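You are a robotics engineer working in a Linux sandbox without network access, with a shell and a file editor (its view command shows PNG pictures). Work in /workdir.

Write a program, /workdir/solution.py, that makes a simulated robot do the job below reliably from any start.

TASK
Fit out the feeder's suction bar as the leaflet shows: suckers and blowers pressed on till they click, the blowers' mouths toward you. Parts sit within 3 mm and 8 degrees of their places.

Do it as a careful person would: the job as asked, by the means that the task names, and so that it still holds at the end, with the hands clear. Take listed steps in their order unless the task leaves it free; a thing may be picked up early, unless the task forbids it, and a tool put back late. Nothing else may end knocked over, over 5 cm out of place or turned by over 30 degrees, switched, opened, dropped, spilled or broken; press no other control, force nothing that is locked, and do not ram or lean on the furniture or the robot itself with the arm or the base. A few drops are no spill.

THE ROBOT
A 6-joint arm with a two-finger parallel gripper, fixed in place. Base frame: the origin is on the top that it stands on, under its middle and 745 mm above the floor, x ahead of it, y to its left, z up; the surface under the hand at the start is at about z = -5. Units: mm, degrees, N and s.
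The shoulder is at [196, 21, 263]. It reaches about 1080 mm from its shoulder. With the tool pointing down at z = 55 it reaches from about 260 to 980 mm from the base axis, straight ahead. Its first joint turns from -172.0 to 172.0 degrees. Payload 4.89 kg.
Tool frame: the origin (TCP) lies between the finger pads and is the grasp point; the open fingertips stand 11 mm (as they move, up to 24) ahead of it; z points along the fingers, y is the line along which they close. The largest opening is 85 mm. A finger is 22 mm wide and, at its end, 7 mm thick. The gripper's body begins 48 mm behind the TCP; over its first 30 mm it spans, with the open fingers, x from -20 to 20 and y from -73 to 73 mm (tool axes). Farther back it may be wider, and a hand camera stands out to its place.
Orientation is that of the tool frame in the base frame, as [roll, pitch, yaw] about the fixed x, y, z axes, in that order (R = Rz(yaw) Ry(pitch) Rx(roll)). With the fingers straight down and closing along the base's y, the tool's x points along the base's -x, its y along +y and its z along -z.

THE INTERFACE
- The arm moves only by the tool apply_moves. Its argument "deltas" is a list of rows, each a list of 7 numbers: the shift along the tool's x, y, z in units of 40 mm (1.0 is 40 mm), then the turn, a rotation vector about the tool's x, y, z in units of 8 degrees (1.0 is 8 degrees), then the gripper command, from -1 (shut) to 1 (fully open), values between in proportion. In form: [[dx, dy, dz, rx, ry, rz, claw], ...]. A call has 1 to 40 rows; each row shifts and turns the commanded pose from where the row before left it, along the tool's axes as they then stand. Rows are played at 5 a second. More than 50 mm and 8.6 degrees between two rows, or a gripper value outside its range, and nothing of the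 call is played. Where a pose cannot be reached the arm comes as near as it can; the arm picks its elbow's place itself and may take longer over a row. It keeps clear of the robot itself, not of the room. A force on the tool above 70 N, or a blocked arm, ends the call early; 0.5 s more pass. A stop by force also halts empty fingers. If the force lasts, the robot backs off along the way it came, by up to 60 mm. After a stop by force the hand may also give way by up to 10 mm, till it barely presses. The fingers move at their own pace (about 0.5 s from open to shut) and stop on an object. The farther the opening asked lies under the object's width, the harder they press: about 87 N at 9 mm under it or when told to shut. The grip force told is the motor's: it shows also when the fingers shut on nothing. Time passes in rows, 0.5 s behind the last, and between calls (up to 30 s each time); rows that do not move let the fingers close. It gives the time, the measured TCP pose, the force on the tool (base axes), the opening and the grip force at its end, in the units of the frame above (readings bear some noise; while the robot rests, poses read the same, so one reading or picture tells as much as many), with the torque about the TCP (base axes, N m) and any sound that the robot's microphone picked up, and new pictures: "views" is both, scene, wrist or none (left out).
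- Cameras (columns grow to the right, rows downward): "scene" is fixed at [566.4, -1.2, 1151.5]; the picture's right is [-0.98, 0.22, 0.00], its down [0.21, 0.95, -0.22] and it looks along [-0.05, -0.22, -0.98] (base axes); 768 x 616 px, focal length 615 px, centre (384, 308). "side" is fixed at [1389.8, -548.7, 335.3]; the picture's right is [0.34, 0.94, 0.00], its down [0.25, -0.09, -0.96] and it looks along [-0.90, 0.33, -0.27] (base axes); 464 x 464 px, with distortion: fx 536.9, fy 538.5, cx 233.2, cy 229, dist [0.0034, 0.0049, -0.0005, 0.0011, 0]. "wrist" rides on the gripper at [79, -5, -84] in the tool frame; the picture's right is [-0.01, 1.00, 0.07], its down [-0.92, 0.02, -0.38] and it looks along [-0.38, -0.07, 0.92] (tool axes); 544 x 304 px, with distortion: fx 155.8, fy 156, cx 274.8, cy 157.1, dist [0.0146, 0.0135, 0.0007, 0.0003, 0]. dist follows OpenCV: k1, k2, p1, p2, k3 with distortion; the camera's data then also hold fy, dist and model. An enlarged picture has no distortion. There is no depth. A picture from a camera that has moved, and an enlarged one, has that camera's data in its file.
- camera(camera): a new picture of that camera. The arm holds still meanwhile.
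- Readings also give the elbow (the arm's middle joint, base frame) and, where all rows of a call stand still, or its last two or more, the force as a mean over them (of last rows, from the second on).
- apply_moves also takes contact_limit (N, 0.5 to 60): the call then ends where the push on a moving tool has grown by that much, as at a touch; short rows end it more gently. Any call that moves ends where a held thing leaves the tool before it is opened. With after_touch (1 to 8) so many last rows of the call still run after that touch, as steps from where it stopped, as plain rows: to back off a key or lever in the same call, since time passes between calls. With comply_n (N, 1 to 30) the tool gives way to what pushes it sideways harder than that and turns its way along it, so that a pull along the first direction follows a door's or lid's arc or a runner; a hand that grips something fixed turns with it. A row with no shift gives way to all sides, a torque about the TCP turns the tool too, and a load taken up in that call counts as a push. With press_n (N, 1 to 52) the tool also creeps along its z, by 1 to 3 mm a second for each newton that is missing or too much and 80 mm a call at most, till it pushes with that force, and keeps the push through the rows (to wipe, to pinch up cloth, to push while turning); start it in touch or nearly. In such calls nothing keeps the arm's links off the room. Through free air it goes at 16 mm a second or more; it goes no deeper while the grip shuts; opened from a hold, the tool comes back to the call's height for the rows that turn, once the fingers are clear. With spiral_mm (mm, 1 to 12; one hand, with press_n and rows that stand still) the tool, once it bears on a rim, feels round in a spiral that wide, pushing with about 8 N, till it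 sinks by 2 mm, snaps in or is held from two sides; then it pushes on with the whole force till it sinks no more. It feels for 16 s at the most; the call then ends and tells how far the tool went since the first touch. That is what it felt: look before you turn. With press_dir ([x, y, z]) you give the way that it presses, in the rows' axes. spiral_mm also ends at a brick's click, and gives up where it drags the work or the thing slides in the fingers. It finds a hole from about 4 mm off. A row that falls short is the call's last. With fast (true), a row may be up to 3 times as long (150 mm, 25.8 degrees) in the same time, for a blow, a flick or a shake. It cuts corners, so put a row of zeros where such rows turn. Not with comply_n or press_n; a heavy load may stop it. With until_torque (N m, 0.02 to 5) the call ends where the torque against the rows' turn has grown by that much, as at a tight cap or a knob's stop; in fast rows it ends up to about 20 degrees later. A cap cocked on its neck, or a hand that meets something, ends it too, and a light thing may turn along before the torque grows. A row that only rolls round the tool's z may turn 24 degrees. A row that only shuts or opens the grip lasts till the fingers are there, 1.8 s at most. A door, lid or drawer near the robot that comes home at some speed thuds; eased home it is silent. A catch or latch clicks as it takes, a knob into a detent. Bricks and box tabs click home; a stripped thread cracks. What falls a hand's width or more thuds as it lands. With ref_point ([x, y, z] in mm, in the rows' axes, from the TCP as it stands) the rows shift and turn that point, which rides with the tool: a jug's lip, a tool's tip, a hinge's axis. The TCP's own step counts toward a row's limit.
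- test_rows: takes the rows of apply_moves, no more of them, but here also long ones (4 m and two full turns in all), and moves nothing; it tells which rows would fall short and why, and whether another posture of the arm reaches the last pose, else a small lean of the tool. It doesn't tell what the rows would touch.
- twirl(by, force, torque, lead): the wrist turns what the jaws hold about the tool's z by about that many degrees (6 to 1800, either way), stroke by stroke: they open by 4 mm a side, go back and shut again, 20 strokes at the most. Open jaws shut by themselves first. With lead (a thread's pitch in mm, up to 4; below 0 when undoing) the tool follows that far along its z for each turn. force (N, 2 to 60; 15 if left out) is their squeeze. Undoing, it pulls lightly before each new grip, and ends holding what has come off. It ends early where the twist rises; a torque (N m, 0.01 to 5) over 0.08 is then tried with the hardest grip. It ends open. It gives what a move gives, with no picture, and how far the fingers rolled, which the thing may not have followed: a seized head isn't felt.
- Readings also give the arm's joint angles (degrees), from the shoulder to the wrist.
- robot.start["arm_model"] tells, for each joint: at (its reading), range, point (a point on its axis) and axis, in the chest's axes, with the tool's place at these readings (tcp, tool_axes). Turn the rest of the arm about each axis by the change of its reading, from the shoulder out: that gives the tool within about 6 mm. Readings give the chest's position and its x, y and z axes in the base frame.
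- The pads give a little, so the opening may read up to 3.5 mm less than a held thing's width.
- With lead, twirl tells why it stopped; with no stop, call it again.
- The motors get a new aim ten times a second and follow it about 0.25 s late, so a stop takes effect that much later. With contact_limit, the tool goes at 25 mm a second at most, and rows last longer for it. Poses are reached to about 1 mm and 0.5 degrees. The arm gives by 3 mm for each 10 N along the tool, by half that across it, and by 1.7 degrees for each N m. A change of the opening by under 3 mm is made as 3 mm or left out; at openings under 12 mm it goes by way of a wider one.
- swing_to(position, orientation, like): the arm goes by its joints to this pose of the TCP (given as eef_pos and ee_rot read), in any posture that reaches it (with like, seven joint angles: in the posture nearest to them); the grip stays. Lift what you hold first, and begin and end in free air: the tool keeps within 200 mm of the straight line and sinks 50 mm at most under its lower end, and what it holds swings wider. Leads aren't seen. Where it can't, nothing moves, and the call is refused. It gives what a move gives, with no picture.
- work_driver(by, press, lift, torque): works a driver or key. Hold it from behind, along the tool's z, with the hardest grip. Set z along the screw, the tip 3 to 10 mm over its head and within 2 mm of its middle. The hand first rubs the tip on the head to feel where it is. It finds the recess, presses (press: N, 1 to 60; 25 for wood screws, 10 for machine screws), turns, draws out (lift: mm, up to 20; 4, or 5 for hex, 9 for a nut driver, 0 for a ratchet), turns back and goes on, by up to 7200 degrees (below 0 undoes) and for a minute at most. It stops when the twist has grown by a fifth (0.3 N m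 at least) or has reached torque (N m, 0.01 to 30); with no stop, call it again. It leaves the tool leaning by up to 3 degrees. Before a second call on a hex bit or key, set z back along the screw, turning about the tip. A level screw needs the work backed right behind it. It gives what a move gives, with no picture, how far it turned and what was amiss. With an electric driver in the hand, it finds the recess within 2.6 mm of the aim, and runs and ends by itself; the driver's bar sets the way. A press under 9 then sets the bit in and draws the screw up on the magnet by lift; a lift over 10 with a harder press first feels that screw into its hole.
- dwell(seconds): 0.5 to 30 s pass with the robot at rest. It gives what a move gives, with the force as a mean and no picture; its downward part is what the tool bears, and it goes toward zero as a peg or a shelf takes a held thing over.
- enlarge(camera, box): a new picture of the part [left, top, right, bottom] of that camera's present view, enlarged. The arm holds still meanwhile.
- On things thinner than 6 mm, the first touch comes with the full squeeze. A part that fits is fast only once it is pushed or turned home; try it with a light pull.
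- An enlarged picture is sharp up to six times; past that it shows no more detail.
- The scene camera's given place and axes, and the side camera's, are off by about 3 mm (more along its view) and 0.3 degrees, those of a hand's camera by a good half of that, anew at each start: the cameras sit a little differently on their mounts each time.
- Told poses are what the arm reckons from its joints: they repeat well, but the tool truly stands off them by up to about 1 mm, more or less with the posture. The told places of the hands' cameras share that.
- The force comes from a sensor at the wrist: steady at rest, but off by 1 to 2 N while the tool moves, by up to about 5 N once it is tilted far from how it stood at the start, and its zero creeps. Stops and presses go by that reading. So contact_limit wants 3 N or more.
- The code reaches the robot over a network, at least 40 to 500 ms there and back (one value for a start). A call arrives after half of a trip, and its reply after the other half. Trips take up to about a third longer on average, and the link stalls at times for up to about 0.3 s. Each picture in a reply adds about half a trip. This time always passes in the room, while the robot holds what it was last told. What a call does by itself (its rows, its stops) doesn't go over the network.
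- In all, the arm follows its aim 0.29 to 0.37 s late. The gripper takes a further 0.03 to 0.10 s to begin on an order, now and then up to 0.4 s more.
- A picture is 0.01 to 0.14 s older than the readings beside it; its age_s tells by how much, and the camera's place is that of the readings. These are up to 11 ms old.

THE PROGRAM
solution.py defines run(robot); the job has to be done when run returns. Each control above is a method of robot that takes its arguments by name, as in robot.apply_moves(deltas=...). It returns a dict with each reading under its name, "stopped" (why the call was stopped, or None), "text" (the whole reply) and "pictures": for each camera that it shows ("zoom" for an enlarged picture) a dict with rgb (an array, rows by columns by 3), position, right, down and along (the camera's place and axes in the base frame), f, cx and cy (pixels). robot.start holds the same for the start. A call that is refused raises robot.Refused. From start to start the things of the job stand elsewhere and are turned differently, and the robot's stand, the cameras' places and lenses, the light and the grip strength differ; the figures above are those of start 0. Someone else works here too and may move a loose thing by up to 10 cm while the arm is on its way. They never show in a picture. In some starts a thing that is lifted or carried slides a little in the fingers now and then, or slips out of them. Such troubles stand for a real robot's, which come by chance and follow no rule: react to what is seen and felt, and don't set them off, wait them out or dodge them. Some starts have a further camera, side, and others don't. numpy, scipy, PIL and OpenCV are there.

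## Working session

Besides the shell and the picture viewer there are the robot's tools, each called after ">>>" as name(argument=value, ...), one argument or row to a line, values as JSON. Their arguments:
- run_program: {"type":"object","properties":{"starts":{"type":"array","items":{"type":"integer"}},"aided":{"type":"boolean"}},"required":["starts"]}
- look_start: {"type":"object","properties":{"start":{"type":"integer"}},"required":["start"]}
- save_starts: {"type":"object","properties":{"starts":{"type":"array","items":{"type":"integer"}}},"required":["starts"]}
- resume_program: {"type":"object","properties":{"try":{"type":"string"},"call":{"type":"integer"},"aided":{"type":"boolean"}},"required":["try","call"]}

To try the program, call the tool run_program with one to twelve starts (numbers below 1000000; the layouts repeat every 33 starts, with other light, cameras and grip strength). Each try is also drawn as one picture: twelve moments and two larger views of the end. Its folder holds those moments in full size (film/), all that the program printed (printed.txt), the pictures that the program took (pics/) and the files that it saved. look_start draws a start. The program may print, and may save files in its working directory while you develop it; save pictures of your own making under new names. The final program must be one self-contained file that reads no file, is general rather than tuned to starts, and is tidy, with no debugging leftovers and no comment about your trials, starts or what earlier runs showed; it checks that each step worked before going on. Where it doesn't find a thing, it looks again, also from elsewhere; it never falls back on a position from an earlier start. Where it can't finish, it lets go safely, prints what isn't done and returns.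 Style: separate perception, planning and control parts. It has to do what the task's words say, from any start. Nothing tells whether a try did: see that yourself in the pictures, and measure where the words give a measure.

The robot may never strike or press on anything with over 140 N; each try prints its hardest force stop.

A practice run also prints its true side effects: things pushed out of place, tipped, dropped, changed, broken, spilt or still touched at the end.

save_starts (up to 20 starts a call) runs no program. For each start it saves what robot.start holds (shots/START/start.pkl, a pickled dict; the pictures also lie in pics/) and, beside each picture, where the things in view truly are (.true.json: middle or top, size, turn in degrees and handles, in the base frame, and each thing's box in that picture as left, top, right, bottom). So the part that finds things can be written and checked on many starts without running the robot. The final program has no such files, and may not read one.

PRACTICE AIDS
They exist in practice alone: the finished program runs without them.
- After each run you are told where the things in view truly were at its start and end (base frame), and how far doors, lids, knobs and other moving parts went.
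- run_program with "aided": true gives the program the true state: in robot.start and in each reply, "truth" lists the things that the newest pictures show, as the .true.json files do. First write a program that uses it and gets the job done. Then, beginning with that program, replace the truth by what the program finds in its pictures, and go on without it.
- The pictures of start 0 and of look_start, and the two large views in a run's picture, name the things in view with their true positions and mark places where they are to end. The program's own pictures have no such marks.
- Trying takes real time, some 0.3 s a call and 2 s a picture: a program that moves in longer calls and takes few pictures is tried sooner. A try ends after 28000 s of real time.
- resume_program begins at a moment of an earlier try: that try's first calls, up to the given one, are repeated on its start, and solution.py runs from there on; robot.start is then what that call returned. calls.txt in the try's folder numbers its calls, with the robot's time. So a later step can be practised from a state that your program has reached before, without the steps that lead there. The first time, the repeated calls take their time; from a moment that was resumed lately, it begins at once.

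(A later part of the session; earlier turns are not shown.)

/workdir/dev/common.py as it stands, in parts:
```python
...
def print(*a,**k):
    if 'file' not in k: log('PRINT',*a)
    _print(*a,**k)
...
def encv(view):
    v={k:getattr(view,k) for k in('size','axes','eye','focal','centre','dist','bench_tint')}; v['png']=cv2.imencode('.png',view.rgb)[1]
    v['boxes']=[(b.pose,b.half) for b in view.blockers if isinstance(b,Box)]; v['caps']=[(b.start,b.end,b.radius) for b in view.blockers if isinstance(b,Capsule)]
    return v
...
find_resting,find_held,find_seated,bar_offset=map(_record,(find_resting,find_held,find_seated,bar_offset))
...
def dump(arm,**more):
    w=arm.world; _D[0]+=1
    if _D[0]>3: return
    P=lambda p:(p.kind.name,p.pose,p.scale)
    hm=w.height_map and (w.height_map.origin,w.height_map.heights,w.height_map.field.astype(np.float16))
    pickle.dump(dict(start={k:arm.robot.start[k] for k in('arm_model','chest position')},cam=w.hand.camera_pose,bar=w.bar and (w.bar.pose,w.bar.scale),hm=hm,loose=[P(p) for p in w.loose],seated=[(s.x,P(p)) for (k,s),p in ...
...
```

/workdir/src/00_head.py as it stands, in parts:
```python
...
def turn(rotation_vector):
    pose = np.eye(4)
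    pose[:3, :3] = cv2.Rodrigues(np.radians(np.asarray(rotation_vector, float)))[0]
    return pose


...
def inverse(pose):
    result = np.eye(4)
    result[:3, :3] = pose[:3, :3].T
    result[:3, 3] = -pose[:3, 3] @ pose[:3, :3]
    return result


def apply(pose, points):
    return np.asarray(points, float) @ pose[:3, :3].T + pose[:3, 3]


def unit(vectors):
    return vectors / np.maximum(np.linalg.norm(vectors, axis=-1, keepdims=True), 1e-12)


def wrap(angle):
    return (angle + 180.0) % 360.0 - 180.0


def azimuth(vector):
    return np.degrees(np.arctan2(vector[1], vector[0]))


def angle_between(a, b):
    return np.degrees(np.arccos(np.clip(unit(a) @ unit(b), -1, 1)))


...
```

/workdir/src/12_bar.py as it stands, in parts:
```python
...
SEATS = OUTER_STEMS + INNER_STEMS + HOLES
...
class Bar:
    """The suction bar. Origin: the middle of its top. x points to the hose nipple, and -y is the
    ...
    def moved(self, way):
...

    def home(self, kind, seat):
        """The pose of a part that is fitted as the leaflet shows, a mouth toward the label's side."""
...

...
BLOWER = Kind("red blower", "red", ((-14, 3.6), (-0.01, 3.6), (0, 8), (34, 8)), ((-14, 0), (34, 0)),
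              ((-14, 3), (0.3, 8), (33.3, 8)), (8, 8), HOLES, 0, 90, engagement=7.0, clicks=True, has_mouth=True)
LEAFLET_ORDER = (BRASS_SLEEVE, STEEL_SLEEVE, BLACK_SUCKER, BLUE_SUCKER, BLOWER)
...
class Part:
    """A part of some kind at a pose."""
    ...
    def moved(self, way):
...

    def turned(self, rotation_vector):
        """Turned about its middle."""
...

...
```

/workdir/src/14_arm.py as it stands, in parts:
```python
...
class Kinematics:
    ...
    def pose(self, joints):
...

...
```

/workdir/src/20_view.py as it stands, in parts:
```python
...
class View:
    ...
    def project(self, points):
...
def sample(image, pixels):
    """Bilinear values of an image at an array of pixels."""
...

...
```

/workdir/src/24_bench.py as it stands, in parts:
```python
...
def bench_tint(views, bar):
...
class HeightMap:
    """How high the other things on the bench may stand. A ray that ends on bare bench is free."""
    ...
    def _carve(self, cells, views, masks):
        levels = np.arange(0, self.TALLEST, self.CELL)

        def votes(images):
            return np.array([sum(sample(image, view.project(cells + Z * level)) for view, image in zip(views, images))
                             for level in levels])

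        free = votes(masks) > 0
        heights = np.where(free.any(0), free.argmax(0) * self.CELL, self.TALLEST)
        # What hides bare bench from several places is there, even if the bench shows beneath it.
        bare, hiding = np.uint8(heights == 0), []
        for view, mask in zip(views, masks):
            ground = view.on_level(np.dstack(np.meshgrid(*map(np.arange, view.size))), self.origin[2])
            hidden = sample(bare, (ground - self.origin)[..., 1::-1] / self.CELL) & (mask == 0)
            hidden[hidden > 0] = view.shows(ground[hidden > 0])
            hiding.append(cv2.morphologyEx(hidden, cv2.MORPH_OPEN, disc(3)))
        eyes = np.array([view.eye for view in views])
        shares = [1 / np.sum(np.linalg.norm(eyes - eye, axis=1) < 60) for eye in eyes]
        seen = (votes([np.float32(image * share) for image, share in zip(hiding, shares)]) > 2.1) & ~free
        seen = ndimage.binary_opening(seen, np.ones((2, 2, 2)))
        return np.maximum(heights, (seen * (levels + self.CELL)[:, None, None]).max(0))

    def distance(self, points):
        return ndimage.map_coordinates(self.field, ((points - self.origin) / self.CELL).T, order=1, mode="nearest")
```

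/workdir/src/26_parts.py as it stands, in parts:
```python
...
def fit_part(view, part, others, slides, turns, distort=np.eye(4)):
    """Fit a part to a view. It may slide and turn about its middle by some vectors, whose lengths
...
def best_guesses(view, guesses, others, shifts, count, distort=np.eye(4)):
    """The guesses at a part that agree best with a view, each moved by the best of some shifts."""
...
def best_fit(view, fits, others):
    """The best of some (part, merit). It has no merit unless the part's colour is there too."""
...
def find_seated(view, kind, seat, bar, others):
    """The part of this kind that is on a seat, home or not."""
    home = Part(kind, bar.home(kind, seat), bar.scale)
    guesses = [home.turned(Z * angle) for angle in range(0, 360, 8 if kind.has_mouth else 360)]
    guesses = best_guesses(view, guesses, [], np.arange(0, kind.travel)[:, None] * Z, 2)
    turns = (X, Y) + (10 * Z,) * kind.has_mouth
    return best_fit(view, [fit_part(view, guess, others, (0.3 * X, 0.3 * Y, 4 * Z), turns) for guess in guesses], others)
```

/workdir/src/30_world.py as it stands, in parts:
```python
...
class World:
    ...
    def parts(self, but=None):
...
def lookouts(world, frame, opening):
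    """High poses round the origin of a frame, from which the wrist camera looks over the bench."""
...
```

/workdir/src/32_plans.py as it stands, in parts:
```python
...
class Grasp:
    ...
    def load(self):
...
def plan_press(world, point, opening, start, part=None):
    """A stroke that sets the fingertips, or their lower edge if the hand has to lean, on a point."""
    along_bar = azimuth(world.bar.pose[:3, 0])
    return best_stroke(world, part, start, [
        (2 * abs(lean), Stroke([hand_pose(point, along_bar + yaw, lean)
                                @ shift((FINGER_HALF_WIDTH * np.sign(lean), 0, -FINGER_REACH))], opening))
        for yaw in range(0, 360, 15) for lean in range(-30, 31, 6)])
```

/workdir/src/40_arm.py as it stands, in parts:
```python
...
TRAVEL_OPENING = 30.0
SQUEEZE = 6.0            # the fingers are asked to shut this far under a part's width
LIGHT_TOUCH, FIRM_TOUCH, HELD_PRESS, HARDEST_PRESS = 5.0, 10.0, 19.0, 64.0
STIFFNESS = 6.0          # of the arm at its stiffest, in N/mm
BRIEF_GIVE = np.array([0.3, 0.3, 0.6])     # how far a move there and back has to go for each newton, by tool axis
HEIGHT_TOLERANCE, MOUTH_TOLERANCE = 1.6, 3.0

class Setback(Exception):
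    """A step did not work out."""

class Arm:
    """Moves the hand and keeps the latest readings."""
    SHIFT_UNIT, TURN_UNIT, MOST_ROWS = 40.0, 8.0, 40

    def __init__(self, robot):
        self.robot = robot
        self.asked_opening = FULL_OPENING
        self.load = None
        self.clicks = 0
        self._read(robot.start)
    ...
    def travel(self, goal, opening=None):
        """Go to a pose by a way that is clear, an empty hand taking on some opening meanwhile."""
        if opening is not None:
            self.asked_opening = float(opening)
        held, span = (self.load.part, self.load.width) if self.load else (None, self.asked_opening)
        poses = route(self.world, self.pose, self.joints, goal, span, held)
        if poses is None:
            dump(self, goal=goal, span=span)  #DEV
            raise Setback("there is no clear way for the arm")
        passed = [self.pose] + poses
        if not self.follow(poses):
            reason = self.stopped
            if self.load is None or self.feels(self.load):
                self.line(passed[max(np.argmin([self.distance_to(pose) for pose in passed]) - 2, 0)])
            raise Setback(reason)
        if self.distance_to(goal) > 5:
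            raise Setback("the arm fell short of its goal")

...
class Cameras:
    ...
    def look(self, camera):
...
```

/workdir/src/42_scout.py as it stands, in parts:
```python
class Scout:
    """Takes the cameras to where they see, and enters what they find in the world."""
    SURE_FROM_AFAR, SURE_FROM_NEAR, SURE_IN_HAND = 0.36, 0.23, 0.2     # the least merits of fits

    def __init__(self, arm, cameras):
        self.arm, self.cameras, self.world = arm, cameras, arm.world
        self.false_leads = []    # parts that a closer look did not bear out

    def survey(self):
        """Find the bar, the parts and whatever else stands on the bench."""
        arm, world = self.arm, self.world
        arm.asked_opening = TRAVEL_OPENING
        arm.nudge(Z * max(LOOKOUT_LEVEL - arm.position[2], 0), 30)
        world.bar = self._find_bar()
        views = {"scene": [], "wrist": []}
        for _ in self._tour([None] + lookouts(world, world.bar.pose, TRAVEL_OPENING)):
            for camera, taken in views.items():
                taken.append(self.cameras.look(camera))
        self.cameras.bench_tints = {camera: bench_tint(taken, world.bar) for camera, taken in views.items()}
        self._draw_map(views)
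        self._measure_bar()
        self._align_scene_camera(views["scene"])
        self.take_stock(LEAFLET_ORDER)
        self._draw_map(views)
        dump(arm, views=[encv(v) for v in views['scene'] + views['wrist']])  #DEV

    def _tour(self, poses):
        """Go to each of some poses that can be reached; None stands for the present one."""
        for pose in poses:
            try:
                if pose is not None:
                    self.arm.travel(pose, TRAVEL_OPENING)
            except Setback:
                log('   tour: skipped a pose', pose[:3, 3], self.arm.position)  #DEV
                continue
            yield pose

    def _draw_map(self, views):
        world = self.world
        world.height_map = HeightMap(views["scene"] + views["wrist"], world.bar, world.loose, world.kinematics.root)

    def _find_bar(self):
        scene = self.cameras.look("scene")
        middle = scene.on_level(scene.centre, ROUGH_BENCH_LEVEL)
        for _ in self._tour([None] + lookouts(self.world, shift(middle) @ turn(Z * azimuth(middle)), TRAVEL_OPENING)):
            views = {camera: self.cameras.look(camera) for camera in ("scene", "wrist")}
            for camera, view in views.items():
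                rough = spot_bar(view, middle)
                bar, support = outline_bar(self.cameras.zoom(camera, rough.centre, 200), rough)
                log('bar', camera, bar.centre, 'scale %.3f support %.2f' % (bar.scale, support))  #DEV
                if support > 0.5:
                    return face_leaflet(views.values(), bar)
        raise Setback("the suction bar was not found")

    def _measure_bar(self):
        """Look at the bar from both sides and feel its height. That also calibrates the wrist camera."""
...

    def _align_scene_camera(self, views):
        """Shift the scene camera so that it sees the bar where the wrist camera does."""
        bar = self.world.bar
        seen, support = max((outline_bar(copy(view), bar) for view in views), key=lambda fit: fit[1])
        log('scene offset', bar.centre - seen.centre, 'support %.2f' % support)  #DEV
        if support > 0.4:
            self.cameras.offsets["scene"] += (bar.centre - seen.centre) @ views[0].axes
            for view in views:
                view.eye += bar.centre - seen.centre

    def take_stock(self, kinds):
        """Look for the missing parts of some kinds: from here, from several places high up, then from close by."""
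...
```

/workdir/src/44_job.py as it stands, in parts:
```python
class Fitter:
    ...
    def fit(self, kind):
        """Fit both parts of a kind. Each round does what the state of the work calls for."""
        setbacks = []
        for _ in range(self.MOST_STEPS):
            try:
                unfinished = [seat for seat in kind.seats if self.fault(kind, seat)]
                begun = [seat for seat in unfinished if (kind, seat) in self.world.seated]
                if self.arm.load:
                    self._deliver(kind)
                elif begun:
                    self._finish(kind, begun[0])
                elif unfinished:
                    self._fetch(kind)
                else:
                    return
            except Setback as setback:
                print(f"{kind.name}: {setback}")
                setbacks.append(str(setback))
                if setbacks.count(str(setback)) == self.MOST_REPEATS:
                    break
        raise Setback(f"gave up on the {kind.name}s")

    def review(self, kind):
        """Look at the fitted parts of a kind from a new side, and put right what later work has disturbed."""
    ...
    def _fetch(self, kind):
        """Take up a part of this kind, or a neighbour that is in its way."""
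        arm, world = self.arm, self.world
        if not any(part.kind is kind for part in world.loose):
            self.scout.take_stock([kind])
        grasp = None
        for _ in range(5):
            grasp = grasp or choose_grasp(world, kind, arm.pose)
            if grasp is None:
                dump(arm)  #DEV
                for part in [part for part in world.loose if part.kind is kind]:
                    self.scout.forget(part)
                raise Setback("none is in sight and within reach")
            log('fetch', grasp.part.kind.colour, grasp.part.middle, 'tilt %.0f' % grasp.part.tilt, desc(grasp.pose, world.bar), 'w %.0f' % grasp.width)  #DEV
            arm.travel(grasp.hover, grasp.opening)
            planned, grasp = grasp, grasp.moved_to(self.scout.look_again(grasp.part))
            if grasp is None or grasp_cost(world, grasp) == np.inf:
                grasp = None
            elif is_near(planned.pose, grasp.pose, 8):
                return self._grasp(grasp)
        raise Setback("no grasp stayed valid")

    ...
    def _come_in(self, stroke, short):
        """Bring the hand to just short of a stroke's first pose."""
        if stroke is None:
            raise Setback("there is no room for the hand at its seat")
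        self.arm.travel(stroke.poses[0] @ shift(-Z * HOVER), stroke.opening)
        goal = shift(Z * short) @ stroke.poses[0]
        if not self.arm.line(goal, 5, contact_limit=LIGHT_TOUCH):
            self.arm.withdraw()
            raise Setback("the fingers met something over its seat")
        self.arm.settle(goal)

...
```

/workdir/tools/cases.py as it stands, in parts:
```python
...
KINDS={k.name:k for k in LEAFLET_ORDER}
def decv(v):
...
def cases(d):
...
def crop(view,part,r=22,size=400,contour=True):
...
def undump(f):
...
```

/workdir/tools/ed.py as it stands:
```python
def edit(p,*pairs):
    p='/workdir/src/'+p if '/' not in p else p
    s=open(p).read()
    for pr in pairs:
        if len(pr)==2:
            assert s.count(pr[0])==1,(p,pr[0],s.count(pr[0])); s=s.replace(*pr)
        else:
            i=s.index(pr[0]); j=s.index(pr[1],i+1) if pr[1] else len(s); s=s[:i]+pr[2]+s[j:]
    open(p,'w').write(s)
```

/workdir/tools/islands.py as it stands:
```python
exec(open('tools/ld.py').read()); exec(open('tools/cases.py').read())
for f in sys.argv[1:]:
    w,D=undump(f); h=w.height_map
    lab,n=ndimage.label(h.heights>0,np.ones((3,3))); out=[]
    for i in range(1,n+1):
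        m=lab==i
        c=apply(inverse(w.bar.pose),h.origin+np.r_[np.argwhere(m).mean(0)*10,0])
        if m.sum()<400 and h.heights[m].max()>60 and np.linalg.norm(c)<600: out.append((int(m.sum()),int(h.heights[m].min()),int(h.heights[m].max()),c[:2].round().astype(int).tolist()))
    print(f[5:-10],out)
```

>>> run_program(
  starts=[34,35,36,39],
  aided=true,
)

```text
start 34: the program ran to its end; ended at 80 s after 47 calls; force stops 0; side effects: none; picture: runs/036_start34/film.png
truly, at the start (base frame, mm): long brass sleeve middle [589.0, -95.0, 5.0], turned -53.0 degrees; short steel sleeve middle [341.0, 176.0, 0.0], turned -106.0 degrees; long brass sleeve middle [414.0, -93.0, 5.0], turned 117.0 degrees; short steel sleeve middle [423.0, 121.0, 0.0], turned 38.0 degrees; big black sucker middle [-11.0, 399.0, 3.0], turned -109.0 degrees; small blue sucker middle [260.0, -15.0, 3.0], turned -54.0 degrees; red blower middle [494.0, -237.0, 1.0], turned 133.0 degrees; big black sucker middle [137.0, 280.0, 3.0], turned -18.0 degrees; small blue sucker middle [442.0, 159.0, 3.0], turned 64.0 degrees; red blower middle [340.0, -77.0, 1.0], turned 139.0 degrees; drilled block middle [656.0, -50.0, 12.0], turned -85.0 degrees
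truly, at the end (base frame, mm): long brass sleeve middle [589.0, -95.0, 5.0], turned -53.0 degrees; short steel sleeve middle [341.0, 176.0, 0.0], turned -106.0 degrees; long brass sleeve middle [414.0, -93.0, 5.0], turned 117.0 degrees; short steel sleeve middle [423.0, 121.0, 0.0], turned 38.0 degrees; big black sucker middle [-11.0, 399.0, 3.0], turned -109.0 degrees; small blue sucker middle [260.0, -15.0, 3.0], turned -54.0 degrees; red blower middle [494.0, -237.0, 1.0], turned 133.0 degrees; big black sucker middle [137.0, 280.0, 3.0], turned -18.0 degrees; small blue sucker middle [442.0, 159.0, 3.0], turned 64.0 degrees; red blower middle [340.0, -77.0, 1.0], turned 139.0 degrees; leaflet middle [433.0, 377.0, 115.0], turned -30.0 degrees; drilled block middle [656.0, -50.0, 12.0], turned -85.0 degrees; spray powder carton middle [707.0, 146.0, 92.0], turned -148.0 degrees
10

start 35: the program ran to its end; ended at 97 s after 54 calls; force stops 0; side effects: none; picture: runs/036_start35/film.png
truly, at the start (base frame, mm): long brass sleeve middle [446.0, -590.0, 9.0], turned 73.0 degrees; short steel sleeve middle [109.0, -411.0, 4.0], turned 69.0 degrees; long brass sleeve middle [593.0, -514.0, 9.0], turned 150.0 degrees; short steel sleeve middle [108.0, -546.0, 4.0], turned 30.0 degrees; big black sucker middle [217.0, -624.0, 7.0], turned 54.0 degrees; small blue sucker middle [322.0, -479.0, 7.0], turned -66.0 degrees; red blower middle [280.0, -359.0, 5.0], turned 56.0 degrees; big black sucker middle [497.0, -689.0, 7.0], turned -61.0 degrees; small blue sucker middle [169.0, -564.0, 7.0], turned -153.0 degrees; red blower middle [293.0, -274.0, 5.0], turned -98.0 degrees; leather ink dabber middle [473.0, -419.0, 46.0], turned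 96.0 degrees; fountain additive bottle middle [761.0, -566.0, 147.0], turned 140.0 degrees
truly, at the end (base frame, mm): long brass sleeve middle [446.0, -590.0, 9.0], turned 73.0 degrees; short steel sleeve middle [109.0, -411.0, 4.0], turned 69.0 degrees; long brass sleeve middle [593.0, -514.0, 9.0], turned 150.0 degrees; short steel sleeve middle [108.0, -546.0, 4.0], turned 30.0 degrees; big black sucker middle [217.0, -624.0, 7.0], turned 54.0 degrees; small blue sucker middle [322.0, -479.0, 7.0], turned -66.0 degrees; red blower middle [280.0, -359.0, 5.0], turned 56.0 degrees; big black sucker middle [497.0, -689.0, 7.0], turned -61.0 degrees; small blue sucker middle [169.0, -564.0, 7.0], turned -153.0 degrees; red blower middle [293.0, -274.0, 5.0], turned -98.0 degrees; drilled block middle [-80.0, -403.0, 5.0], turned 170.0 degrees
10

start 36: the program ran to its end; ended at 66 s after 49 calls; force stops 0; side effects: none; picture: runs/036_start36/film.png
truly, at the start (base frame, mm): 
truly, at the end (base frame, mm): 
10

start 39: the program ran to its end; ended at 67 s after 46 calls; force stops 0; side effects: none; picture: runs/036_start39/film.png
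truly, at the start (base frame, mm): long brass sleeve middle [771.0, 435.0, 10.0], turned 74.0 degrees; short steel sleeve middle [331.0, -198.0, 5.0], turned 32.0 degrees; long brass sleeve middle [338.0, 51.0, 10.0], turned -106.0 degrees; short steel sleeve middle [232.0, 148.0, 5.0], turned -114.0 degrees; big black sucker middle [557.0, 1.0, 8.0], turned 49.0 degrees; small blue sucker middle [802.0, 179.0, 8.0], turned -70.0 degrees; red blower middle [410.0, -222.0, 6.0], turned 54.0 degrees; big black sucker middle [501.0, 247.0, 8.0], turned 180.0 degrees; small blue sucker middle [941.0, 233.0, 8.0], turned 36.0 degrees; red blower middle [476.0, -177.0, 6.0], turned -110.0 degrees; drilled block middle [431.0, -106.0, 17.0], turned -166.0 degrees; feeder spares pack middle [469.0, -395.0, 27.0], turned -162.0 degrees
truly, at the end (base frame, mm): long brass sleeve middle [771.0, 435.0, 10.0], turned 74.0 degrees; short steel sleeve middle [331.0, -198.0, 5.0], turned 32.0 degrees; long brass sleeve middle [338.0, 51.0, 10.0], turned -106.0 degrees; short steel sleeve middle [232.0, 148.0, 5.0], turned -114.0 degrees; big black sucker middle [557.0, 1.0, 8.0], turned 49.0 degrees; small blue sucker middle [802.0, 179.0, 8.0], turned -70.0 degrees; red blower middle [410.0, -222.0, 6.0], turned 54.0 degrees; big black sucker middle [501.0, 247.0, 8.0], turned 180.0 degrees; small blue sucker middle [941.0, 233.0, 8.0], turned 36.0 degrees; red blower middle [476.0, -177.0, 6.0], turned -110.0 degrees; drilled block middle [431.0, -106.0, 17.0], turned -166.0 degrees; leaflet middle [862.0, -64.0, 138.0], turned -140.0 degrees; steel pile corner middle [526.0, 467.0, 132.0], turned 81.0 degrees
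10
```

```bash
cd /workdir; export OMP_NUM_THREADS=1; python3 tools/islands.py runs/036*/dump1.pkl; cat > /tmp/t9.py <<'E'
exec(open('tools/ld.py').read()); exec(open('tools/cases.py').read())
import inspect
src=open('src/24_bench.py').read().replace("        return np.maximum(heights, (seen","        self.dbg=(heights,seen,hiding,free)\n        return np.maximum(heights, (seen")
exec(src)
for f in sys.argv[1:]:
    w,D=undump(f); V=[decv(v) for v in D['views']]
    h=HeightMap(V,w.bar,w.loose,w.kinematics.root); H,seen,hiding,free=h.dbg
    solid=np.arange(33)[:,None,None]*10<H
    d=ndimage.distance_transform_edt(~solid)
    lab,n=ndimage.label(seen&~solid,np.ones((3,3,3)))
    nl,_=ndimage.label(~free,np.ones((3,3,3))); grounded=np.isin(nl,np.unique(nl[0][nl[0]>0]))
    print(f)
    for i in range(1,n+1):
        m=lab==i; a=np.argwhere(m); c=h.origin+a.mean(0)[[1,2,0]]*10
        if d[m].min()>1.8 or m.sum()>100: print('  ',m.sum(),'z',a[:,0].min()*10,a[:,0].max()*10,'bar',apply(inverse(w.bar.pose),c)[:2].round(),'gap %.0f'%(d[m].min()*10),'grounded',grounded[m].any(),'votes',[int(sample(im,v.project(c[None]))[0]) for v,im in zip(V,hiding)])
E
python3 /tmp/t9.py runs/036*/dump1.pkl
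```

```text
036_start34 [(6, 260, 280, [-119, 68]), (229, 10, 330, [245, 309]), (36, 10, 80, [333, 118])]
036_start35 [(10, 190, 250, [-3, -46]), (36, 10, 130, [-106, -200])]
036_start36 [(8, 173, 173, [280, -29])]
036_start39 [(45, 10, 70, [261, 101]), (143, 10, 330, [-211, -313]), (98, 10, 330, [-517, 128])]
runs/036_start34/dump1.pkl
   22 z 230 270 bar [-119.   68.] gap 143 grounded False votes [1, 1, 1, 1, 1, 0, 0, 1, 0, 1]
runs/036_start35/dump1.pkl
   137 z 40 120 bar [497. -35.] gap 10 grounded True votes [1, 1, 1, 1, 0, 0, 1, 0, 0, 1]
   32 z 170 240 bar [ -3. -46.] gap 190 grounded False votes [1, 1, 1, 1, 1, 0, 0, 1, 0, 1]
runs/036_start36/dump1.pkl
   18 z 230 250 bar [280. -29.] gap 110 grounded True votes [1, 1, 1, 1, 0, 0, 0, 1, 0, 1]
runs/036_start39/dump1.pkl
   8 z 50 60 bar [ 337. -275.] gap 22 grounded True votes [0, 0, 1, 0, 1, 0, 1, 1, 0, 0]
   8 z 80 90 bar [ 329. -254.] gap 28 grounded True votes [0, 0, 1, 0, 1, 0, 1, 1, 0, 0]
```

```bash
cd /workdir; export OMP_NUM_THREADS=1; python3 - <<'E'
exec(open('/workdir/tools/ed.py').read())
edit('24_bench.py',
("        # What hides bare bench from several places is there, even if the bench shows beneath it.\n","        # What hides bare bench from several places is an overhang, provided that something bears it.\n"),
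("""        seen = ndimage.binary_opening(seen, np.ones((2, 2, 2)))
""","""        seen = ndimage.binary_opening(seen, np.ones((2, 2, 2)))
        borne = seen & (levels[:, None, None] < ndimage.maximum_filter(heights, 7) + 60)
        seen = ndimage.binary_propagation(borne, np.ones((3, 3, 3)), seen)
"""))
edit('32_plans.py',("for lean in range(-30, 31, 6)])","for lean in range(-36, 49, 6)])"))
edit('40_arm.py',('''class Arm:
''','''class NoRoom(Setback):
    """No way was found to do a step in the room that the map leaves."""


class Arm:
'''),('raise Setback("there is no clear way','raise NoRoom("there is no clear way'))
edit('44_job.py',('raise Setback("none is in sight','raise NoRoom("none is in sight'),('raise Setback("there is no room for','raise NoRoom("there is no room for'),
('''                if setbacks.count(str(setback)) == self.MOST_REPEATS:
                    break
''','''                if setbacks.count(str(setback)) == self.MOST_REPEATS:
                    break
                if isinstance(setback, NoRoom) and not self.arm.load:
                    self.scout.refine_map()
'''))
edit('42_scout.py',
('''        self.false_leads = []    # parts that a closer look did not bear out
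''','''        self.false_leads = []    # parts that a closer look did not bear out
        self.overviews = {"scene": [], "wrist": []}
'''),
('''        views = {"scene": [], "wrist": []}
        for _ in self._tour([None] + look''','''    def _tour''','''        self._look_round([None] + lookouts(world, world.bar.pose, TRAVEL_OPENING))
        self.cameras.bench_tints = {camera: bench_tint(views, world.bar) for camera, views in self.overviews.items()}
        self._draw_map()
        self._measure_bar()
        self._align_scene_camera()
        self.take_stock(LEAFLET_ORDER)
        self._draw_map()
        dump(arm, views=[encv(v) for v in self.overviews['scene'] + self.overviews['wrist']])  #DEV

    def refine_map(self):
        """Look over the bench from further places, so that the map blocks less room that is really free."""
        taken = len(self.overviews["wrist"])
        if taken < self.MOST_OVERVIEWS:
            self._look_round(lookouts(self.world, self.world.bar.pose @ turn(Z * 12 * taken), TRAVEL_OPENING))
            self._draw_map()

'''),
('''    def _draw_map(self, views):''','''    def _find_bar''','''    def _look_round(self, poses):
        for _ in self._tour(poses):
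            for camera, views in self.overviews.items():
                views.append(self.cameras.look(camera))

    def _draw_map(self):
        world, views = self.world, self.overviews["scene"] + self.overviews["wrist"]
        world.height_map = HeightMap(views, world.bar, world.parts(), world.kinematics.root)

'''),
('''    def _align_scene_camera(self, views):
        """Shift the scene camera so that it sees the bar where the wrist camera does."""
        bar = self.world.bar
''','''    def _align_scene_camera(self):
        """Shift the scene camera so that it sees the bar where the wrist camera does."""
        bar, views = self.world.bar, self.overviews["scene"]
'''),
('''# the least merits of fits
''','''# the least merits of fits
    MOST_OVERVIEWS = 12
'''))
E
python3 /tmp/t9.py runs/036*/dump1.pkl;  L(){ grep -v "   fit\|held kept\|held slid" runs/$1/log.txt | cut -c1-150; }; L 035_start39 | grep -B6 -A8 -m1 "did not get hold"; L 033_start18 | grep -B5 -A6 -m1 "did not get hold"; grep -h "review red" runs/03[35]*/log.txt | awk '{print $5,$7,$(NF)}' | tr '\n' ';'; L 035_start39 | grep -A5 " twist "
```

```text
runs/036_start34/dump1.pkl
runs/036_start35/dump1.pkl
   137 z 40 120 bar [497. -35.] gap 10 grounded True votes [1, 1, 1, 1, 0, 0, 1, 0, 0, 1]
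runs/036_start36/dump1.pkl
runs/036_start39/dump1.pkl
   8 z 50 60 bar [ 337. -275.] gap 22 grounded True votes [0, 0, 1, 0, 1, 0, 1, 1, 0, 0]
   8 z 80 90 bar [ 329. -254.] gap 28 grounded True votes [0, 0, 1, 0, 1, 0, 1, 1, 0, 0]
   96    aim: bar [-0.2 -0.1  0. ] hand [-0.2 -0.3 -0.2] [ 0.  0. -0.]
  110    depth 32.8 side [ 0.5 -0.5] F [-0.6  0.1 -0.1] grip 21.6 49
  113    seated: height 0.5 angle 0.0 ERR [ 0.6 -0.5  0.2] tilt 0/0
  113 fetch brass [772.  432.8   9.7] tilt 0 yaw -15 lean 0 w 22
  120    hover [771.8 435.2   9.7] moved [-0.2  2.4  0. ] merit 0.86 ERR [ 0.8  0.2 -0.3] tilt 0/0
  133    grip 15.2 of 21.5, 0 N [-0.2 -0.   0.1]
  136 PRINT long brass sleeve: the fingers did not get hold of it
  136 fetch brass [771.8 435.2   9.7] tilt 0 yaw -15 lean 0 w 22
  145 PRINT long brass sleeve: it is not where it was seen
  145    lead scene brass [838. 471.] merit 0.74 ERR [ 1.1 -2.8 -0.3] tilt 0/0
  145 fetch brass [837.1 471.2   9.7] tilt 0 yaw 60 lean -30 w 22
  152    hover [836.3 474.6   9.7] moved [-0.7  3.4  0. ] merit 0.35 ERR [ 0.3  0.6 -0.3] tilt 0/0
  164    grip 21.6 of 21.5, 49 N [ 0.3 -0.5  0.4]
  166 deliver -125 yaw 45 lean -30 descent 59.0
  170    load ERR [-0.3  0.5  0.4] tilt 3/0
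  393    pressed: borne False felt height 1.2 side [-0.4  0.4]
  397    seated: height -0.2 angle 0.0 ERR [ 0.6  0.3 -0.2] tilt 1/0
  397 fetch blue [ 251.7 -217.6    1.2] tilt 0 yaw -120 lean 10 w 26
  401    hover [ 251.2 -217.3    1.2] moved [-0.5  0.3  0. ] merit 0.94 ERR [0.2 0.7 0.2] tilt 0/0
  417    grip 20.4 of 26.0, 0 N [-0.3 -0.1  0.1]
  421 PRINT small blue sucker: the fingers did not get hold of it
  421 fetch blue [ 251.2 -217.3    1.2] tilt 0 yaw -120 lean 10 w 26
  436 PRINT small blue sucker: it is not where it was seen
  436 fetch blue [711.7 202.7   1.2] tilt 0 yaw 120 lean 0 w 26
  447    hover [712.1 202.5   1.2] moved [ 0.4 -0.1  0. ] merit 0.82 ERR [0.1 0.5 0.2] tilt 0/0
  463    grip 22.0 of 26.0, 6 N [-0.2 -0.1  0.8]
  464 deliver -25 yaw 105 lean 0 descent 33.3
-0.1 1.5 1.5;0.3 -2.2 -2.2;0.1 2.3 5/96.0;0.5 -0.5 8/98.0;1.5 2.9 84/174.0;0.6 -0.2 87/177.0;0.4 -0.6 122/-148.0;0.1 0.7 121/-148.0;-0.6 0.8 -103/-16.0;-1.2 -2.5 -100/-13.0;0.8 -0.1 -150/-60.0;-0.7 0.0 -150/-60.0;-0.1 0.0 91/-179.0;1.0 -0.7 92/-178.0;1.4 1.4 1.4;0.2 1.1 1.1;1.0 1.7 1.7;0.1 1.2 1.2;0.3 3.6 128/-142.0;1.2 7.1 124/-139.0;0.1 -5.0 -5.0;-0.2 -2.4 -2.4;-0.3 3.5 -169/-78.0;-0.1 1.7 -167/-77.0;0.5 1.5 -78/14.0;0.2 -0.8 -75/15.0;0.8 -1.9 99/-171.0;0.9 1.3 95/-175.0;  877 twist 158 yaw -68 lean 0
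  898    twisted, grip 15.6 [-2.2  3.6  0.7] None
  902    seated: height 6.2 angle -0.7 ERR [ 0.7 -0.5 -0. ] tilt 0/1 yaw 132/-139.0
  902 press yaw 90 lean 0
  969    !! ['heard: snap'] 
  969    jab 58
--
  985 twist 7 yaw 83 lean 0
  993    twisted, grip 15.6 [ 2.7 -1.1  0. ] None
  997    seated: height -0.2 angle -3.1 ERR [ 0.   0.8 -1.2] tilt 2/3 yaw 134/-135.0
  999 END clicks 6 rss (236, (-1, -1), (-1, -1))
  999 PRINT the suction bar is fitted out
```

```bash
cd /workdir; export OMP_NUM_THREADS=1; grep -h " jab " runs/03[35]*/log.txt | awk '{print $3}' | sort -n | uniq -c | tr '\n' ';'; echo; grep -B3 -A4 "force" runs/03[35]*/log.txt | grep -v "fit[0-9]" | cut -c1-200 | head -30; cat > /tmp/t10.py <<'E'
exec(open('tools/ld.py').read()); exec(open('tools/cases.py').read())
import glob
keep=[]
for d in sorted(glob.glob('runs/02[25]_*')+glob.glob('runs/03[035]_*')):
  try: C=cases(d)
  except Exception: continue
  for name,n,view,a,T in C:
    if name=='find_seated' and a[0] is BLOWER:
        h=a[2].home(BLOWER,a[1])[:3,3]
        ts=[t for t in T if t['name']=='red blower' and np.linalg.norm(h-t['centre'])<25]
        if ts: keep.append((d[5:],n,view,a,ts[0]))
  del C
import copyreg
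pickle.dump([(d,n,dict(size=v.size,axes=v.axes,eye=v.eye,focal=v.focal,centre=v.centre,dist=v.dist,bench_tint=v.bench_tint,png=cv2.imencode('.png',v.rgb)[1],boxes=[(b.pose,b.half) for b in v.blockers]),a[1].x,(a[2].pose,a[2].scale),[(p.kind.name,p.pose,p.scale) for p in a[3]],t) for d,n,v,a,t in keep],open('/tmp/redseated.pkl','wb'))
print(len(keep))
E
python3 /tmp/t10.py; cat > /tmp/t11.py <<'E'
exec(open('tools/ld.py').read()); exec(open('tools/cases.py').read())
R=[];ims=[]
for d,n,v,x,b,o,t in pickle.load(open('/tmp/redseated.pkl','rb')):
    v=decv(v); bar=Bar(*b); seat=[s for s in SEATS if s.x==x][0]; o=[Part(KINDS[k],p,s) for k,p,s in o]
    p,m=find_seated(v,BLOWER,seat,bar,o)
    e=wrap(azimuth(p.pose[:3,0])+90-t['yaw']); eye=apply(inverse(p.pose),v.eye)-Z*28
    R.append((e,azimuth(eye),90-angle_between(eye,Z),np.linalg.norm(eye),m,(apply(p.frame,(8,0,10))-t['centre'])[2]))
    if abs(e)>2.2:
        print(d,n,np.round(R[-1],1)); ims.append(crop(v,p,32,360))
R=np.array(R); print('rms',np.sqrt(np.mean(R[:,0]**2)),'z rms',R[:,5].std(),np.abs(R[:,5]).max())
for lo in range(0,180,30):
    s=(abs(R[:,1])>=lo)&(abs(R[:,1])<lo+30)
    if s.any(): print(lo,s.sum(),'rms %.1f'%np.sqrt(np.mean(R[s,0]**2)),'elev',R[s,2].mean().round())
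ims=(ims+[ims[0]*0]*8)[:8]; cv2.imwrite('/tmp/m.png',np.vstack([np.hstack(ims[:4]),np.hstack(ims[4:])]))
E
python3 /tmp/t11.py
```

```text
      3 10;      6 13;      9 16;      6 19;     14 22;      7 25;      6 28;      1 31;      3 34;      4 37;      1 40;     11 43;      4 46;      4 49;      1 52;      1 55;      1 58;
runs/033_start18/log.txt-  873    seated: height 6.7 angle -0.3 ERR [ 0.5 -0.1  0.6] tilt 0/1 yaw 122/-148.0
runs/033_start18/log.txt-  873 press yaw 90 lean 0
runs/033_start18/log.txt:  929    !! ['heard: snap'] stopped in row 3: the force on the tool passed its limit at 72 N (the readings are from af
runs/033_start18/log.txt-  929    jab 46
runs/033_start18/log.txt-  929    pressed: borne True felt height -0.1 side [ 1.5 -0.1]
runs/033_start18/log.txt-  932    seated: height -1.3 angle -0.6 ERR [ 0.3 -0.1 -1.3] tilt 1/1 yaw 122/-148.0
--
runs/033_start7/log.txt-  384    seated: height 1.6 angle -0.0 ERR [0.3 0.7 0.5] tilt 0/0
runs/033_start7/log.txt-  384 press yaw 135 lean 0
runs/033_start7/log.txt:  396    !! ['heard: snap'] stopped in row 9: the force on the tool changed by as much as was asked; the commanded pos
runs/033_start7/log.txt-  396    pressed: borne False felt height 1.1 side [-0.4  0.1]
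runs/033_start7/log.txt-  399    seated: height 0.5 angle -0.0 ERR [0.1 0.8 0.3] tilt 1/0
runs/033_start7/log.txt-  399 fetch red [ 489.7 -355.9    4.8] tilt 90 yaw 140 lean 30 w 31
--
runs/035_start39/log.txt-  730    seated: height 6.8 angle 2.4 ERR [-0.1 -0.4  0.4] tilt 1/1 yaw 129/-141.0
runs/035_start39/log.txt-  730 press yaw 0 lean 0
runs/035_start39/log.txt:  780    !! ['heard: snap'] stopped in row 3: the force on the tool passed its limit at 70 N (the readings are from af
runs/035_start39/log.txt-  780    jab 40
runs/035_start39/log.txt-  780    pressed: borne True felt height 0.3 side [1.1 0.6]
runs/035_start39/log.txt-  782    seated: height 1.1 angle 3.3 ERR [ 0.2 -0.4  0.9] tilt 0/1 yaw 128/-142.0
169
022_start12 72 [ -2.2 135.8  40.9 209.3   0.7   0.2]
025_start10 64 [ -2.8 -10.5  40.1 208.7   0.6   0. ]
025_start9 48 [  2.3  81.9  28.9 182.2   0.6   1.1]
025_start9 62 [  3.  103.6  40.6 216.2   0.6   0.4]
033_start5 68 [  3.   12.1  43.4 211.4   0.6  -0.8]
033_start5 69 [  3.2  10.2  42.9 209.2   0.6  -1.3]
035_start39 64 [ -2.7 176.8  65.5 198.4   0.5  -2.2]
035_start39 70 [ -7.  144.2  39.8 217.3   0.4  -0.1]
rms 1.0233435552088312 z rms 0.8478988726235999 4.216431847749313
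0 32 rms 1.2 elev 58.0
30 1 rms 0.2 elev 40.0
60 52 rms 0.8 elev 35.0
90 6 rms 1.4 elev 49.0
120 19 rms 1.8 elev 41.0
150 59 rms 0.6 elev 60.0
```

View /tmp/m.png

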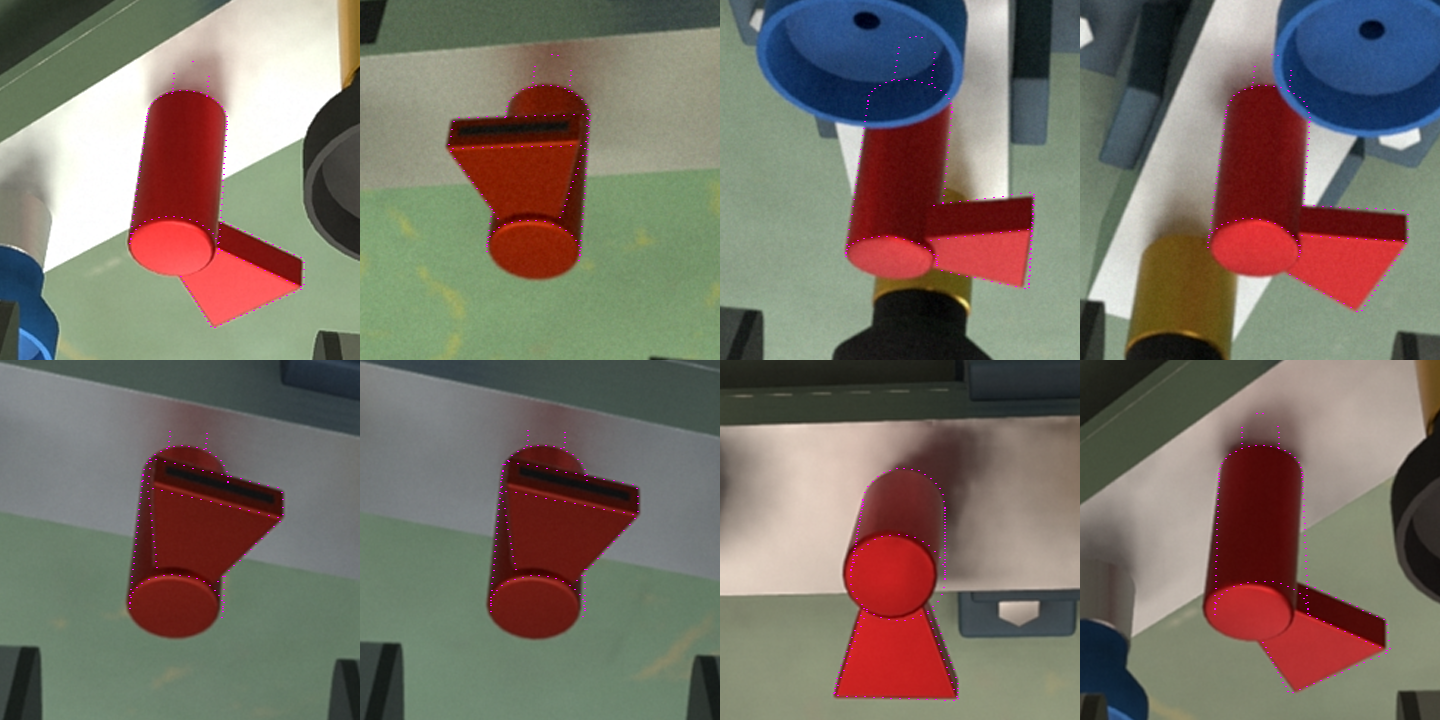

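```bash
cd /workdir; export OMP_NUM_THREADS=1; cat > /tmp/t11.py <<'E'
exec(open('tools/ld.py').read()); exec(open('tools/cases.py').read())
def fs(view, kind, seat, bar, others,off,side,tilt):
    if off: bar=bar.moved(bar_offset(view,bar,seat,others+[Part(kind, bar.home(kind, seat), bar.scale)]))
    home = Part(kind, bar.home(kind, seat), bar.scale)
    aside=unit(np.cross(Z,home.middle-view.eye))
    guesses = [home.turned(Z * angle) for angle in range(0, 360, 8 if kind.has_mouth else 360)]
    guesses = best_guesses(view, guesses, [], np.arange(0, kind.travel)[:, None] * Z, 2)
    turns = (tilt*X, tilt*Y) + (10 * Z,) * kind.has_mouth
    return best_fit(view, [fit_part(view, guess, others, (side*aside, 0.3 * np.cross(Z,aside), 4 * Z), turns) for guess in guesses], others)
V=[(0,.3,1),(0,1.5,1),(1,.3,1),(1,1.5,1),(1,1.5,2),(1,3,1)]; R=[]
for d,n,v,x,b,o,t in pickle.load(open('/tmp/redseated.pkl','rb')):
    v=decv(v); bar=Bar(*b); seat=[s for s in SEATS if s.x==x][0]; o=[Part(KINDS[k],p,s) for k,p,s in o]
    r=[]
    for var in V:
        p,m=fs(v,BLOWER,seat,bar,o,*var)
        r.append((wrap(azimuth(p.pose[:3,0])+90-t['yaw']),(apply(p.frame,(8,0,10))-t['centre'])[2],m))
    R.append(r)
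    if abs(r[3][0])>2.2 or abs(r[3][1])>2: print(d,n,np.round(r[3],1),t['tilt'])
R=np.array(R)
for i,var in enumerate(V): print(var,'yaw rms %.2f max %.1f z mean %.2f sd %.2f max %.1f merit min %.2f'%(np.sqrt(np.mean(R[:,i,0]**2)),abs(R[:,i,0]).max(),R[:,i,1].mean(),R[:,i,1].std(),abs(R[:,i,1]).max(),R[:,i,2].min()))
E
python3 /tmp/t11.py
```

```text
025_start10 48 [-2.5 -0.2  0.5] 1
025_start10 64 [-3.   0.2  0.6] 1
025_start14 66 [-0.  -2.   0.7] 2
025_start6 62 [-0.2 -2.   0.8] 1
025_start6 63 [-0.  -2.6  0.7] 2
025_start9 62 [3.  0.6 0.5] 0
033_start17 64 [-0.2 -2.1  0.8] 2
033_start5 55 [ 1.5 -3.4  0.6] 3
033_start5 63 [ 0.6 -2.9  0.9] 3
033_start5 68 [ 2.3 -0.7  0.7] 3
033_start5 69 [ 2.5 -0.8  0.7] 3
035_start39 64 [-0.1 -2.6  0.6] 4
(0, 0.3, 1) yaw rms 1.02 max 7.0 z mean -0.43 sd 0.85 max 4.2 merit min 0.36
(0, 1.5, 1) yaw rms 0.76 max 2.9 z mean -0.43 sd 0.83 max 3.3 merit min 0.37
(1, 0.3, 1) yaw rms 1.08 max 8.0 z mean -0.41 sd 0.84 max 4.1 merit min 0.34
(1, 1.5, 1) yaw rms 0.76 max 3.0 z mean -0.42 sd 0.80 max 3.4 merit min 0.37
(1, 1.5, 2) yaw rms 0.77 max 3.4 z mean -0.47 sd 0.75 max 3.1 merit min 0.39
(1, 3, 1) yaw rms 0.75 max 3.0 z mean -0.42 sd 0.80 max 3.3 merit min 0.37
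```

```bash
cd /workdir; export OMP_NUM_THREADS=1; python3 - <<'E'
exec(open('/workdir/tools/ed.py').read())
edit('26_parts.py',("    turns = (X, Y) + (10 * Z,) * kind.has_mouth\n",None,'''    aside = unit(np.cross(Z, home.middle - view.eye))
    slides, turns = (1.5 * aside, 0.3 * np.cross(Z, aside), 4 * Z), (1.5 * X, 1.5 * Y) + (10 * Z,) * kind.has_mouth
    return best_fit(view, [fit_part(view, guess, others, slides, turns) for guess in guesses], others)


'''))
edit('40_arm.py',('19.0, 64.0','19.0, 76.0'),('= 1.6, 3.0','= 1.6, 2.5'))
E
tools/build.sh; python3 tools/regress.py runs/035_start3[3459] 2>&1 | grep seated; for r in 033_start16 035_start33 035_start34 035_start41 035_start42; do echo $r; grep -v "   fit\|held kept\|held slid" runs/$r/log.txt | grep -B3 -A5 -m1 "slipped" | cut -c1-130; done; cat dev/drops.py
(nohup python3 tools/plansim.py 3 25 drop runs/035_start{52,33,36,37,39}/dump1.pkl > /tmp/a.txt 2>&1 &) ; (nohup python3 tools/plansim.py 4 25 drop runs/035_start{41,42,45}/dump1.pkl runs/034_start1[68]/dump1.pkl > /tmp/b.txt 2>&1 &)
```

```text
2359 solution.py
('find_seated', 'black') 18 merit min 0.60 med 0.87 max 0.93 xy mean 0.54 max 0.9 z mean 0.33 max 0.8 ('035_start34', 39) ('035_start34', 39)
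('find_seated', 'blue') 16 merit min 0.65 med 0.91 max 0.95 xy mean 0.39 max 0.9 z mean 0.62 max 1.6 ('035_start39', 67) ('035_start33', 75)
('find_seated', 'brass') 8 merit min 0.61 med 0.69 max 0.77 xy mean 0.71 max 1.0 z mean 0.87 max 3.3 ('035_start39', 25) ('035_start34', 25)
('find_seated', 'red') 17 merit min 0.68 med 0.79 max 0.86 xy mean 0.69 max 1.0 z mean 0.82 max 1.9 ('035_start35', 55) ('035_start33', 71)
('find_seated', 'steel') 8 merit min 0.47 med 0.57 max 0.70 xy mean 0.52 max 1.3 z mean 0.88 max 2.3 ('035_start34', 32) ('035_start39', 29)
033_start16
  398 deliver 25 yaw -165 lean 0 descent 33.5
  401    !! ['heard: thud'] stopped in row 13: the held thing left the tool; the commanded pose is now the measured on
  401 PRINT small blue sucker: stopped in row 13: the held thing left the tool; the commanded pose is now the measured one
  401 PRINT a small blue sucker slipped out of the fingers
  407    lead scene blue [ 28. 384.] merit 0.57 ERR [-0.5 -0.2 -0.3] tilt 67/69
  407 fetch blue [ 27.5 383.8   5.7] tilt 67 yaw 141 lean 0 w 27
  414    hover [ 28.8 384.    5.7] moved [ 1.4  0.2 -0. ] merit 0.56 ERR [ 0.8 -0.  -0.3] tilt 68/69
  426    grip 21.9 of 26.5, 6 N [-0.9 -0.8  0.9]
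  427 deliver BENCH yaw -157 lean -2 descent 45.0
035_start33
  192    hover [ 934.4 -396.2    2.9] moved [-2.2 -1.1  0. ] merit 0.81 ERR [ 0.4 -0.2 -0.1] tilt 0/0
  204    grip 17.6 of 17.7, 31 N [-0.5  0.2 -0.5]
  205    !! [] stopped in row 3: the held thing left the tool; the commanded pose is now the measured one
  205 PRINT a short steel sleeve slipped out of the fingers
  205    lead scene steel [ 739. -127.] merit 0.00 ERR [175.3 114.  -46.1] tilt 0/0
  205    lead scene steel [ 779. -121.] merit 0.00 ERR [218.9 131.1 -46.1] tilt 0/0
  205    lead scene steel [755. -81.] merit 0.00 ERR [187.9 155.5 -46.1] tilt 0/0
  205    lead scene steel [147. 111.] merit 0.00 ERR [-420.1  352.4  -46.1] tilt 0/0
  205    lead wrist steel [ 931. -387.] merit 0.81 ERR [ 0.2 -0.2 -0.1] tilt 0/0
035_start34
   90    hover [414.  -93.5   4.9] moved [-0.3  0.2  0. ] merit 0.72 ERR [-0.  -0.5 -0.1] tilt 0/0
  105    grip 21.6 of 21.9, 20 N [-0.3 -0.1 -0. ]
  107    !! [] stopped in row 3: the held thing left the tool; the commanded pose is now the measured one
  107 PRINT a long brass sleeve slipped out of the fingers
  107    lead scene brass [746. 192.] merit 0.00 ERR [155.8 284.2  -0.1] tilt 0/0
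  107    lead scene brass [808. 142.] merit 0.00 ERR [205.7 231.8  -0.1] tilt 0/0
  107    lead wrist brass [420. -98.] merit 0.70 ERR [-0.3 -0.2 -0.1] tilt 0/0
  107 fetch brass [416.7 -99.2   4.9] tilt 0 yaw -120 lean 0 w 22
  114    hover [416.8 -99.3   4.9] moved [ 0.1 -0.1  0. ] merit 0.69 ERR [-0.2 -0.3 -0.1] tilt 0/0
035_start41
  598 fetch red [ 554.9 -403.3   -0.7] tilt 90 yaw -45 lean 10 w 32
  605    hover [ 554.9 -403.7   -0.7] moved [-0.  -0.3  0. ] merit 0.55 
  618    grip 31.6 of 32.1, 36 N [-0.2  0.3  0.5]
  619 PRINT a red blower slipped out of the fingers
  619    lead wrist red [ 517. -406.] merit 0.50 
  619 fetch red [ 518.6 -405.8   -0.7] tilt 90 yaw -73 lean 20 w 16
  628    hover [ 518.5 -405.6   -0.7] moved [-0.1  0.2  0. ] merit 0.51 
  641    grip 15.6 of 15.6, 41 N [0.2 0.2 1. ]
  643 deliver BENCH yaw -173 lean 20 descent 45.0
035_start42
  195 deliver -25 yaw -180 lean 0 descent 49.5
  199    !! ['heard: thud'] stopped in row 14: the held thing left the tool; the commanded pose is now the measured on
  199 PRINT short steel sleeve: stopped in row 14: the held thing left the tool; the commanded pose is now the measured one
  199 PRINT a short steel sleeve slipped out of the fingers
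  199    lead scene steel [349. 386.] merit 0.52 ERR [-0.9 -1.9  0. ] tilt 0/0
  199 fetch steel [349.1 385.1  -1. ] tilt 0 yaw -75 lean 0 w 18
  207    hover [350.2 386.8  -1. ] moved [1.1 1.7 0. ] merit 0.71 ERR [ 0.2 -0.2  0. ] tilt 0/0
  213    grip 17.7 of 17.6, 20 N [-0.2 -0.1  1. ]
  215 deliver -25 yaw -45 lean 0 descent 49.5
def _none(view,*a): return None
_none.__name__='dropped'
_rec=_record(_none)
def run(robot):
    arm = Arm(robot); cams=Cameras(robot, arm); scout = Scout(arm, cams); scout.survey(); fitter=Fitter(arm,scout); world=arm.world
    rng=np.random.default_rng(int(abs(arm.position[0])))
    todo=list(world.loose); KN={k.name:k for k in LEAFLET_ORDER}
    todo=[p for p in todo if not p.kind.has_mouth]+[p for p in todo if p.kind.has_mouth][:1]
    for part in todo:
        try:
            part=min(world.loose,key=lambda p:np.linalg.norm(p.middle-part.middle))
            g=plan_grasp(world,part,arm.pose,False)
            if g is None: continue
            arm.travel(g.hover,g.opening); g=g.moved_to(scout.look_again(part)); fitter._grasp(g)
            pl=plan_set_down(world,arm.load,arm.pose)[1]
            arm.travel(shift(Z*90)@pl.pose)
            goal=arm.pose@turn(Y*rng.uniform(20,75))
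            if world.tightness([goal],50)<np.inf: arm.line(goal)
            p=arm.load.part.at(pl.pose@arm.load.part.pose)
            arm.set_opening(arm.load.width+8); arm.load=None; world.loose.append(p)
        except Setback as e: log('setback',e); arm.set_opening(50); arm.load=None
    TT={}
    for _ in scout._tour(lookouts(world, world.bar.pose, TRAVEL_OPENING)[::2]):
        for cam in ('scene','wrist'):
            for t in robot.camera(camera=cam).get('truth') or []:
                if t['name'] in KN and (t['tilt']>5):
                    TT[t['name'],tuple(np.round(np.array(t['centre'])/8))]=t
                    spot=np.array(t['centre'])+(3,-2,0)
                    if cams._geometry(cam).shows(spot[None])[0]: _rec(cams.zoom(cam,spot,48),KN[t['name']],spot,world.bar,[])
    for t in TT.values():
        log(t)
        spot=np.array(t['centre'])+(3,-2,0)
        if spot[2]>-30:
          for _ in scout._tour(close_viewpoints(world,spot,TRAVEL_OPENING,arm.pose)):
            _rec(cams.zoom('wrist',spot,48),KN[t['name']],spot,world.bar,[])
```

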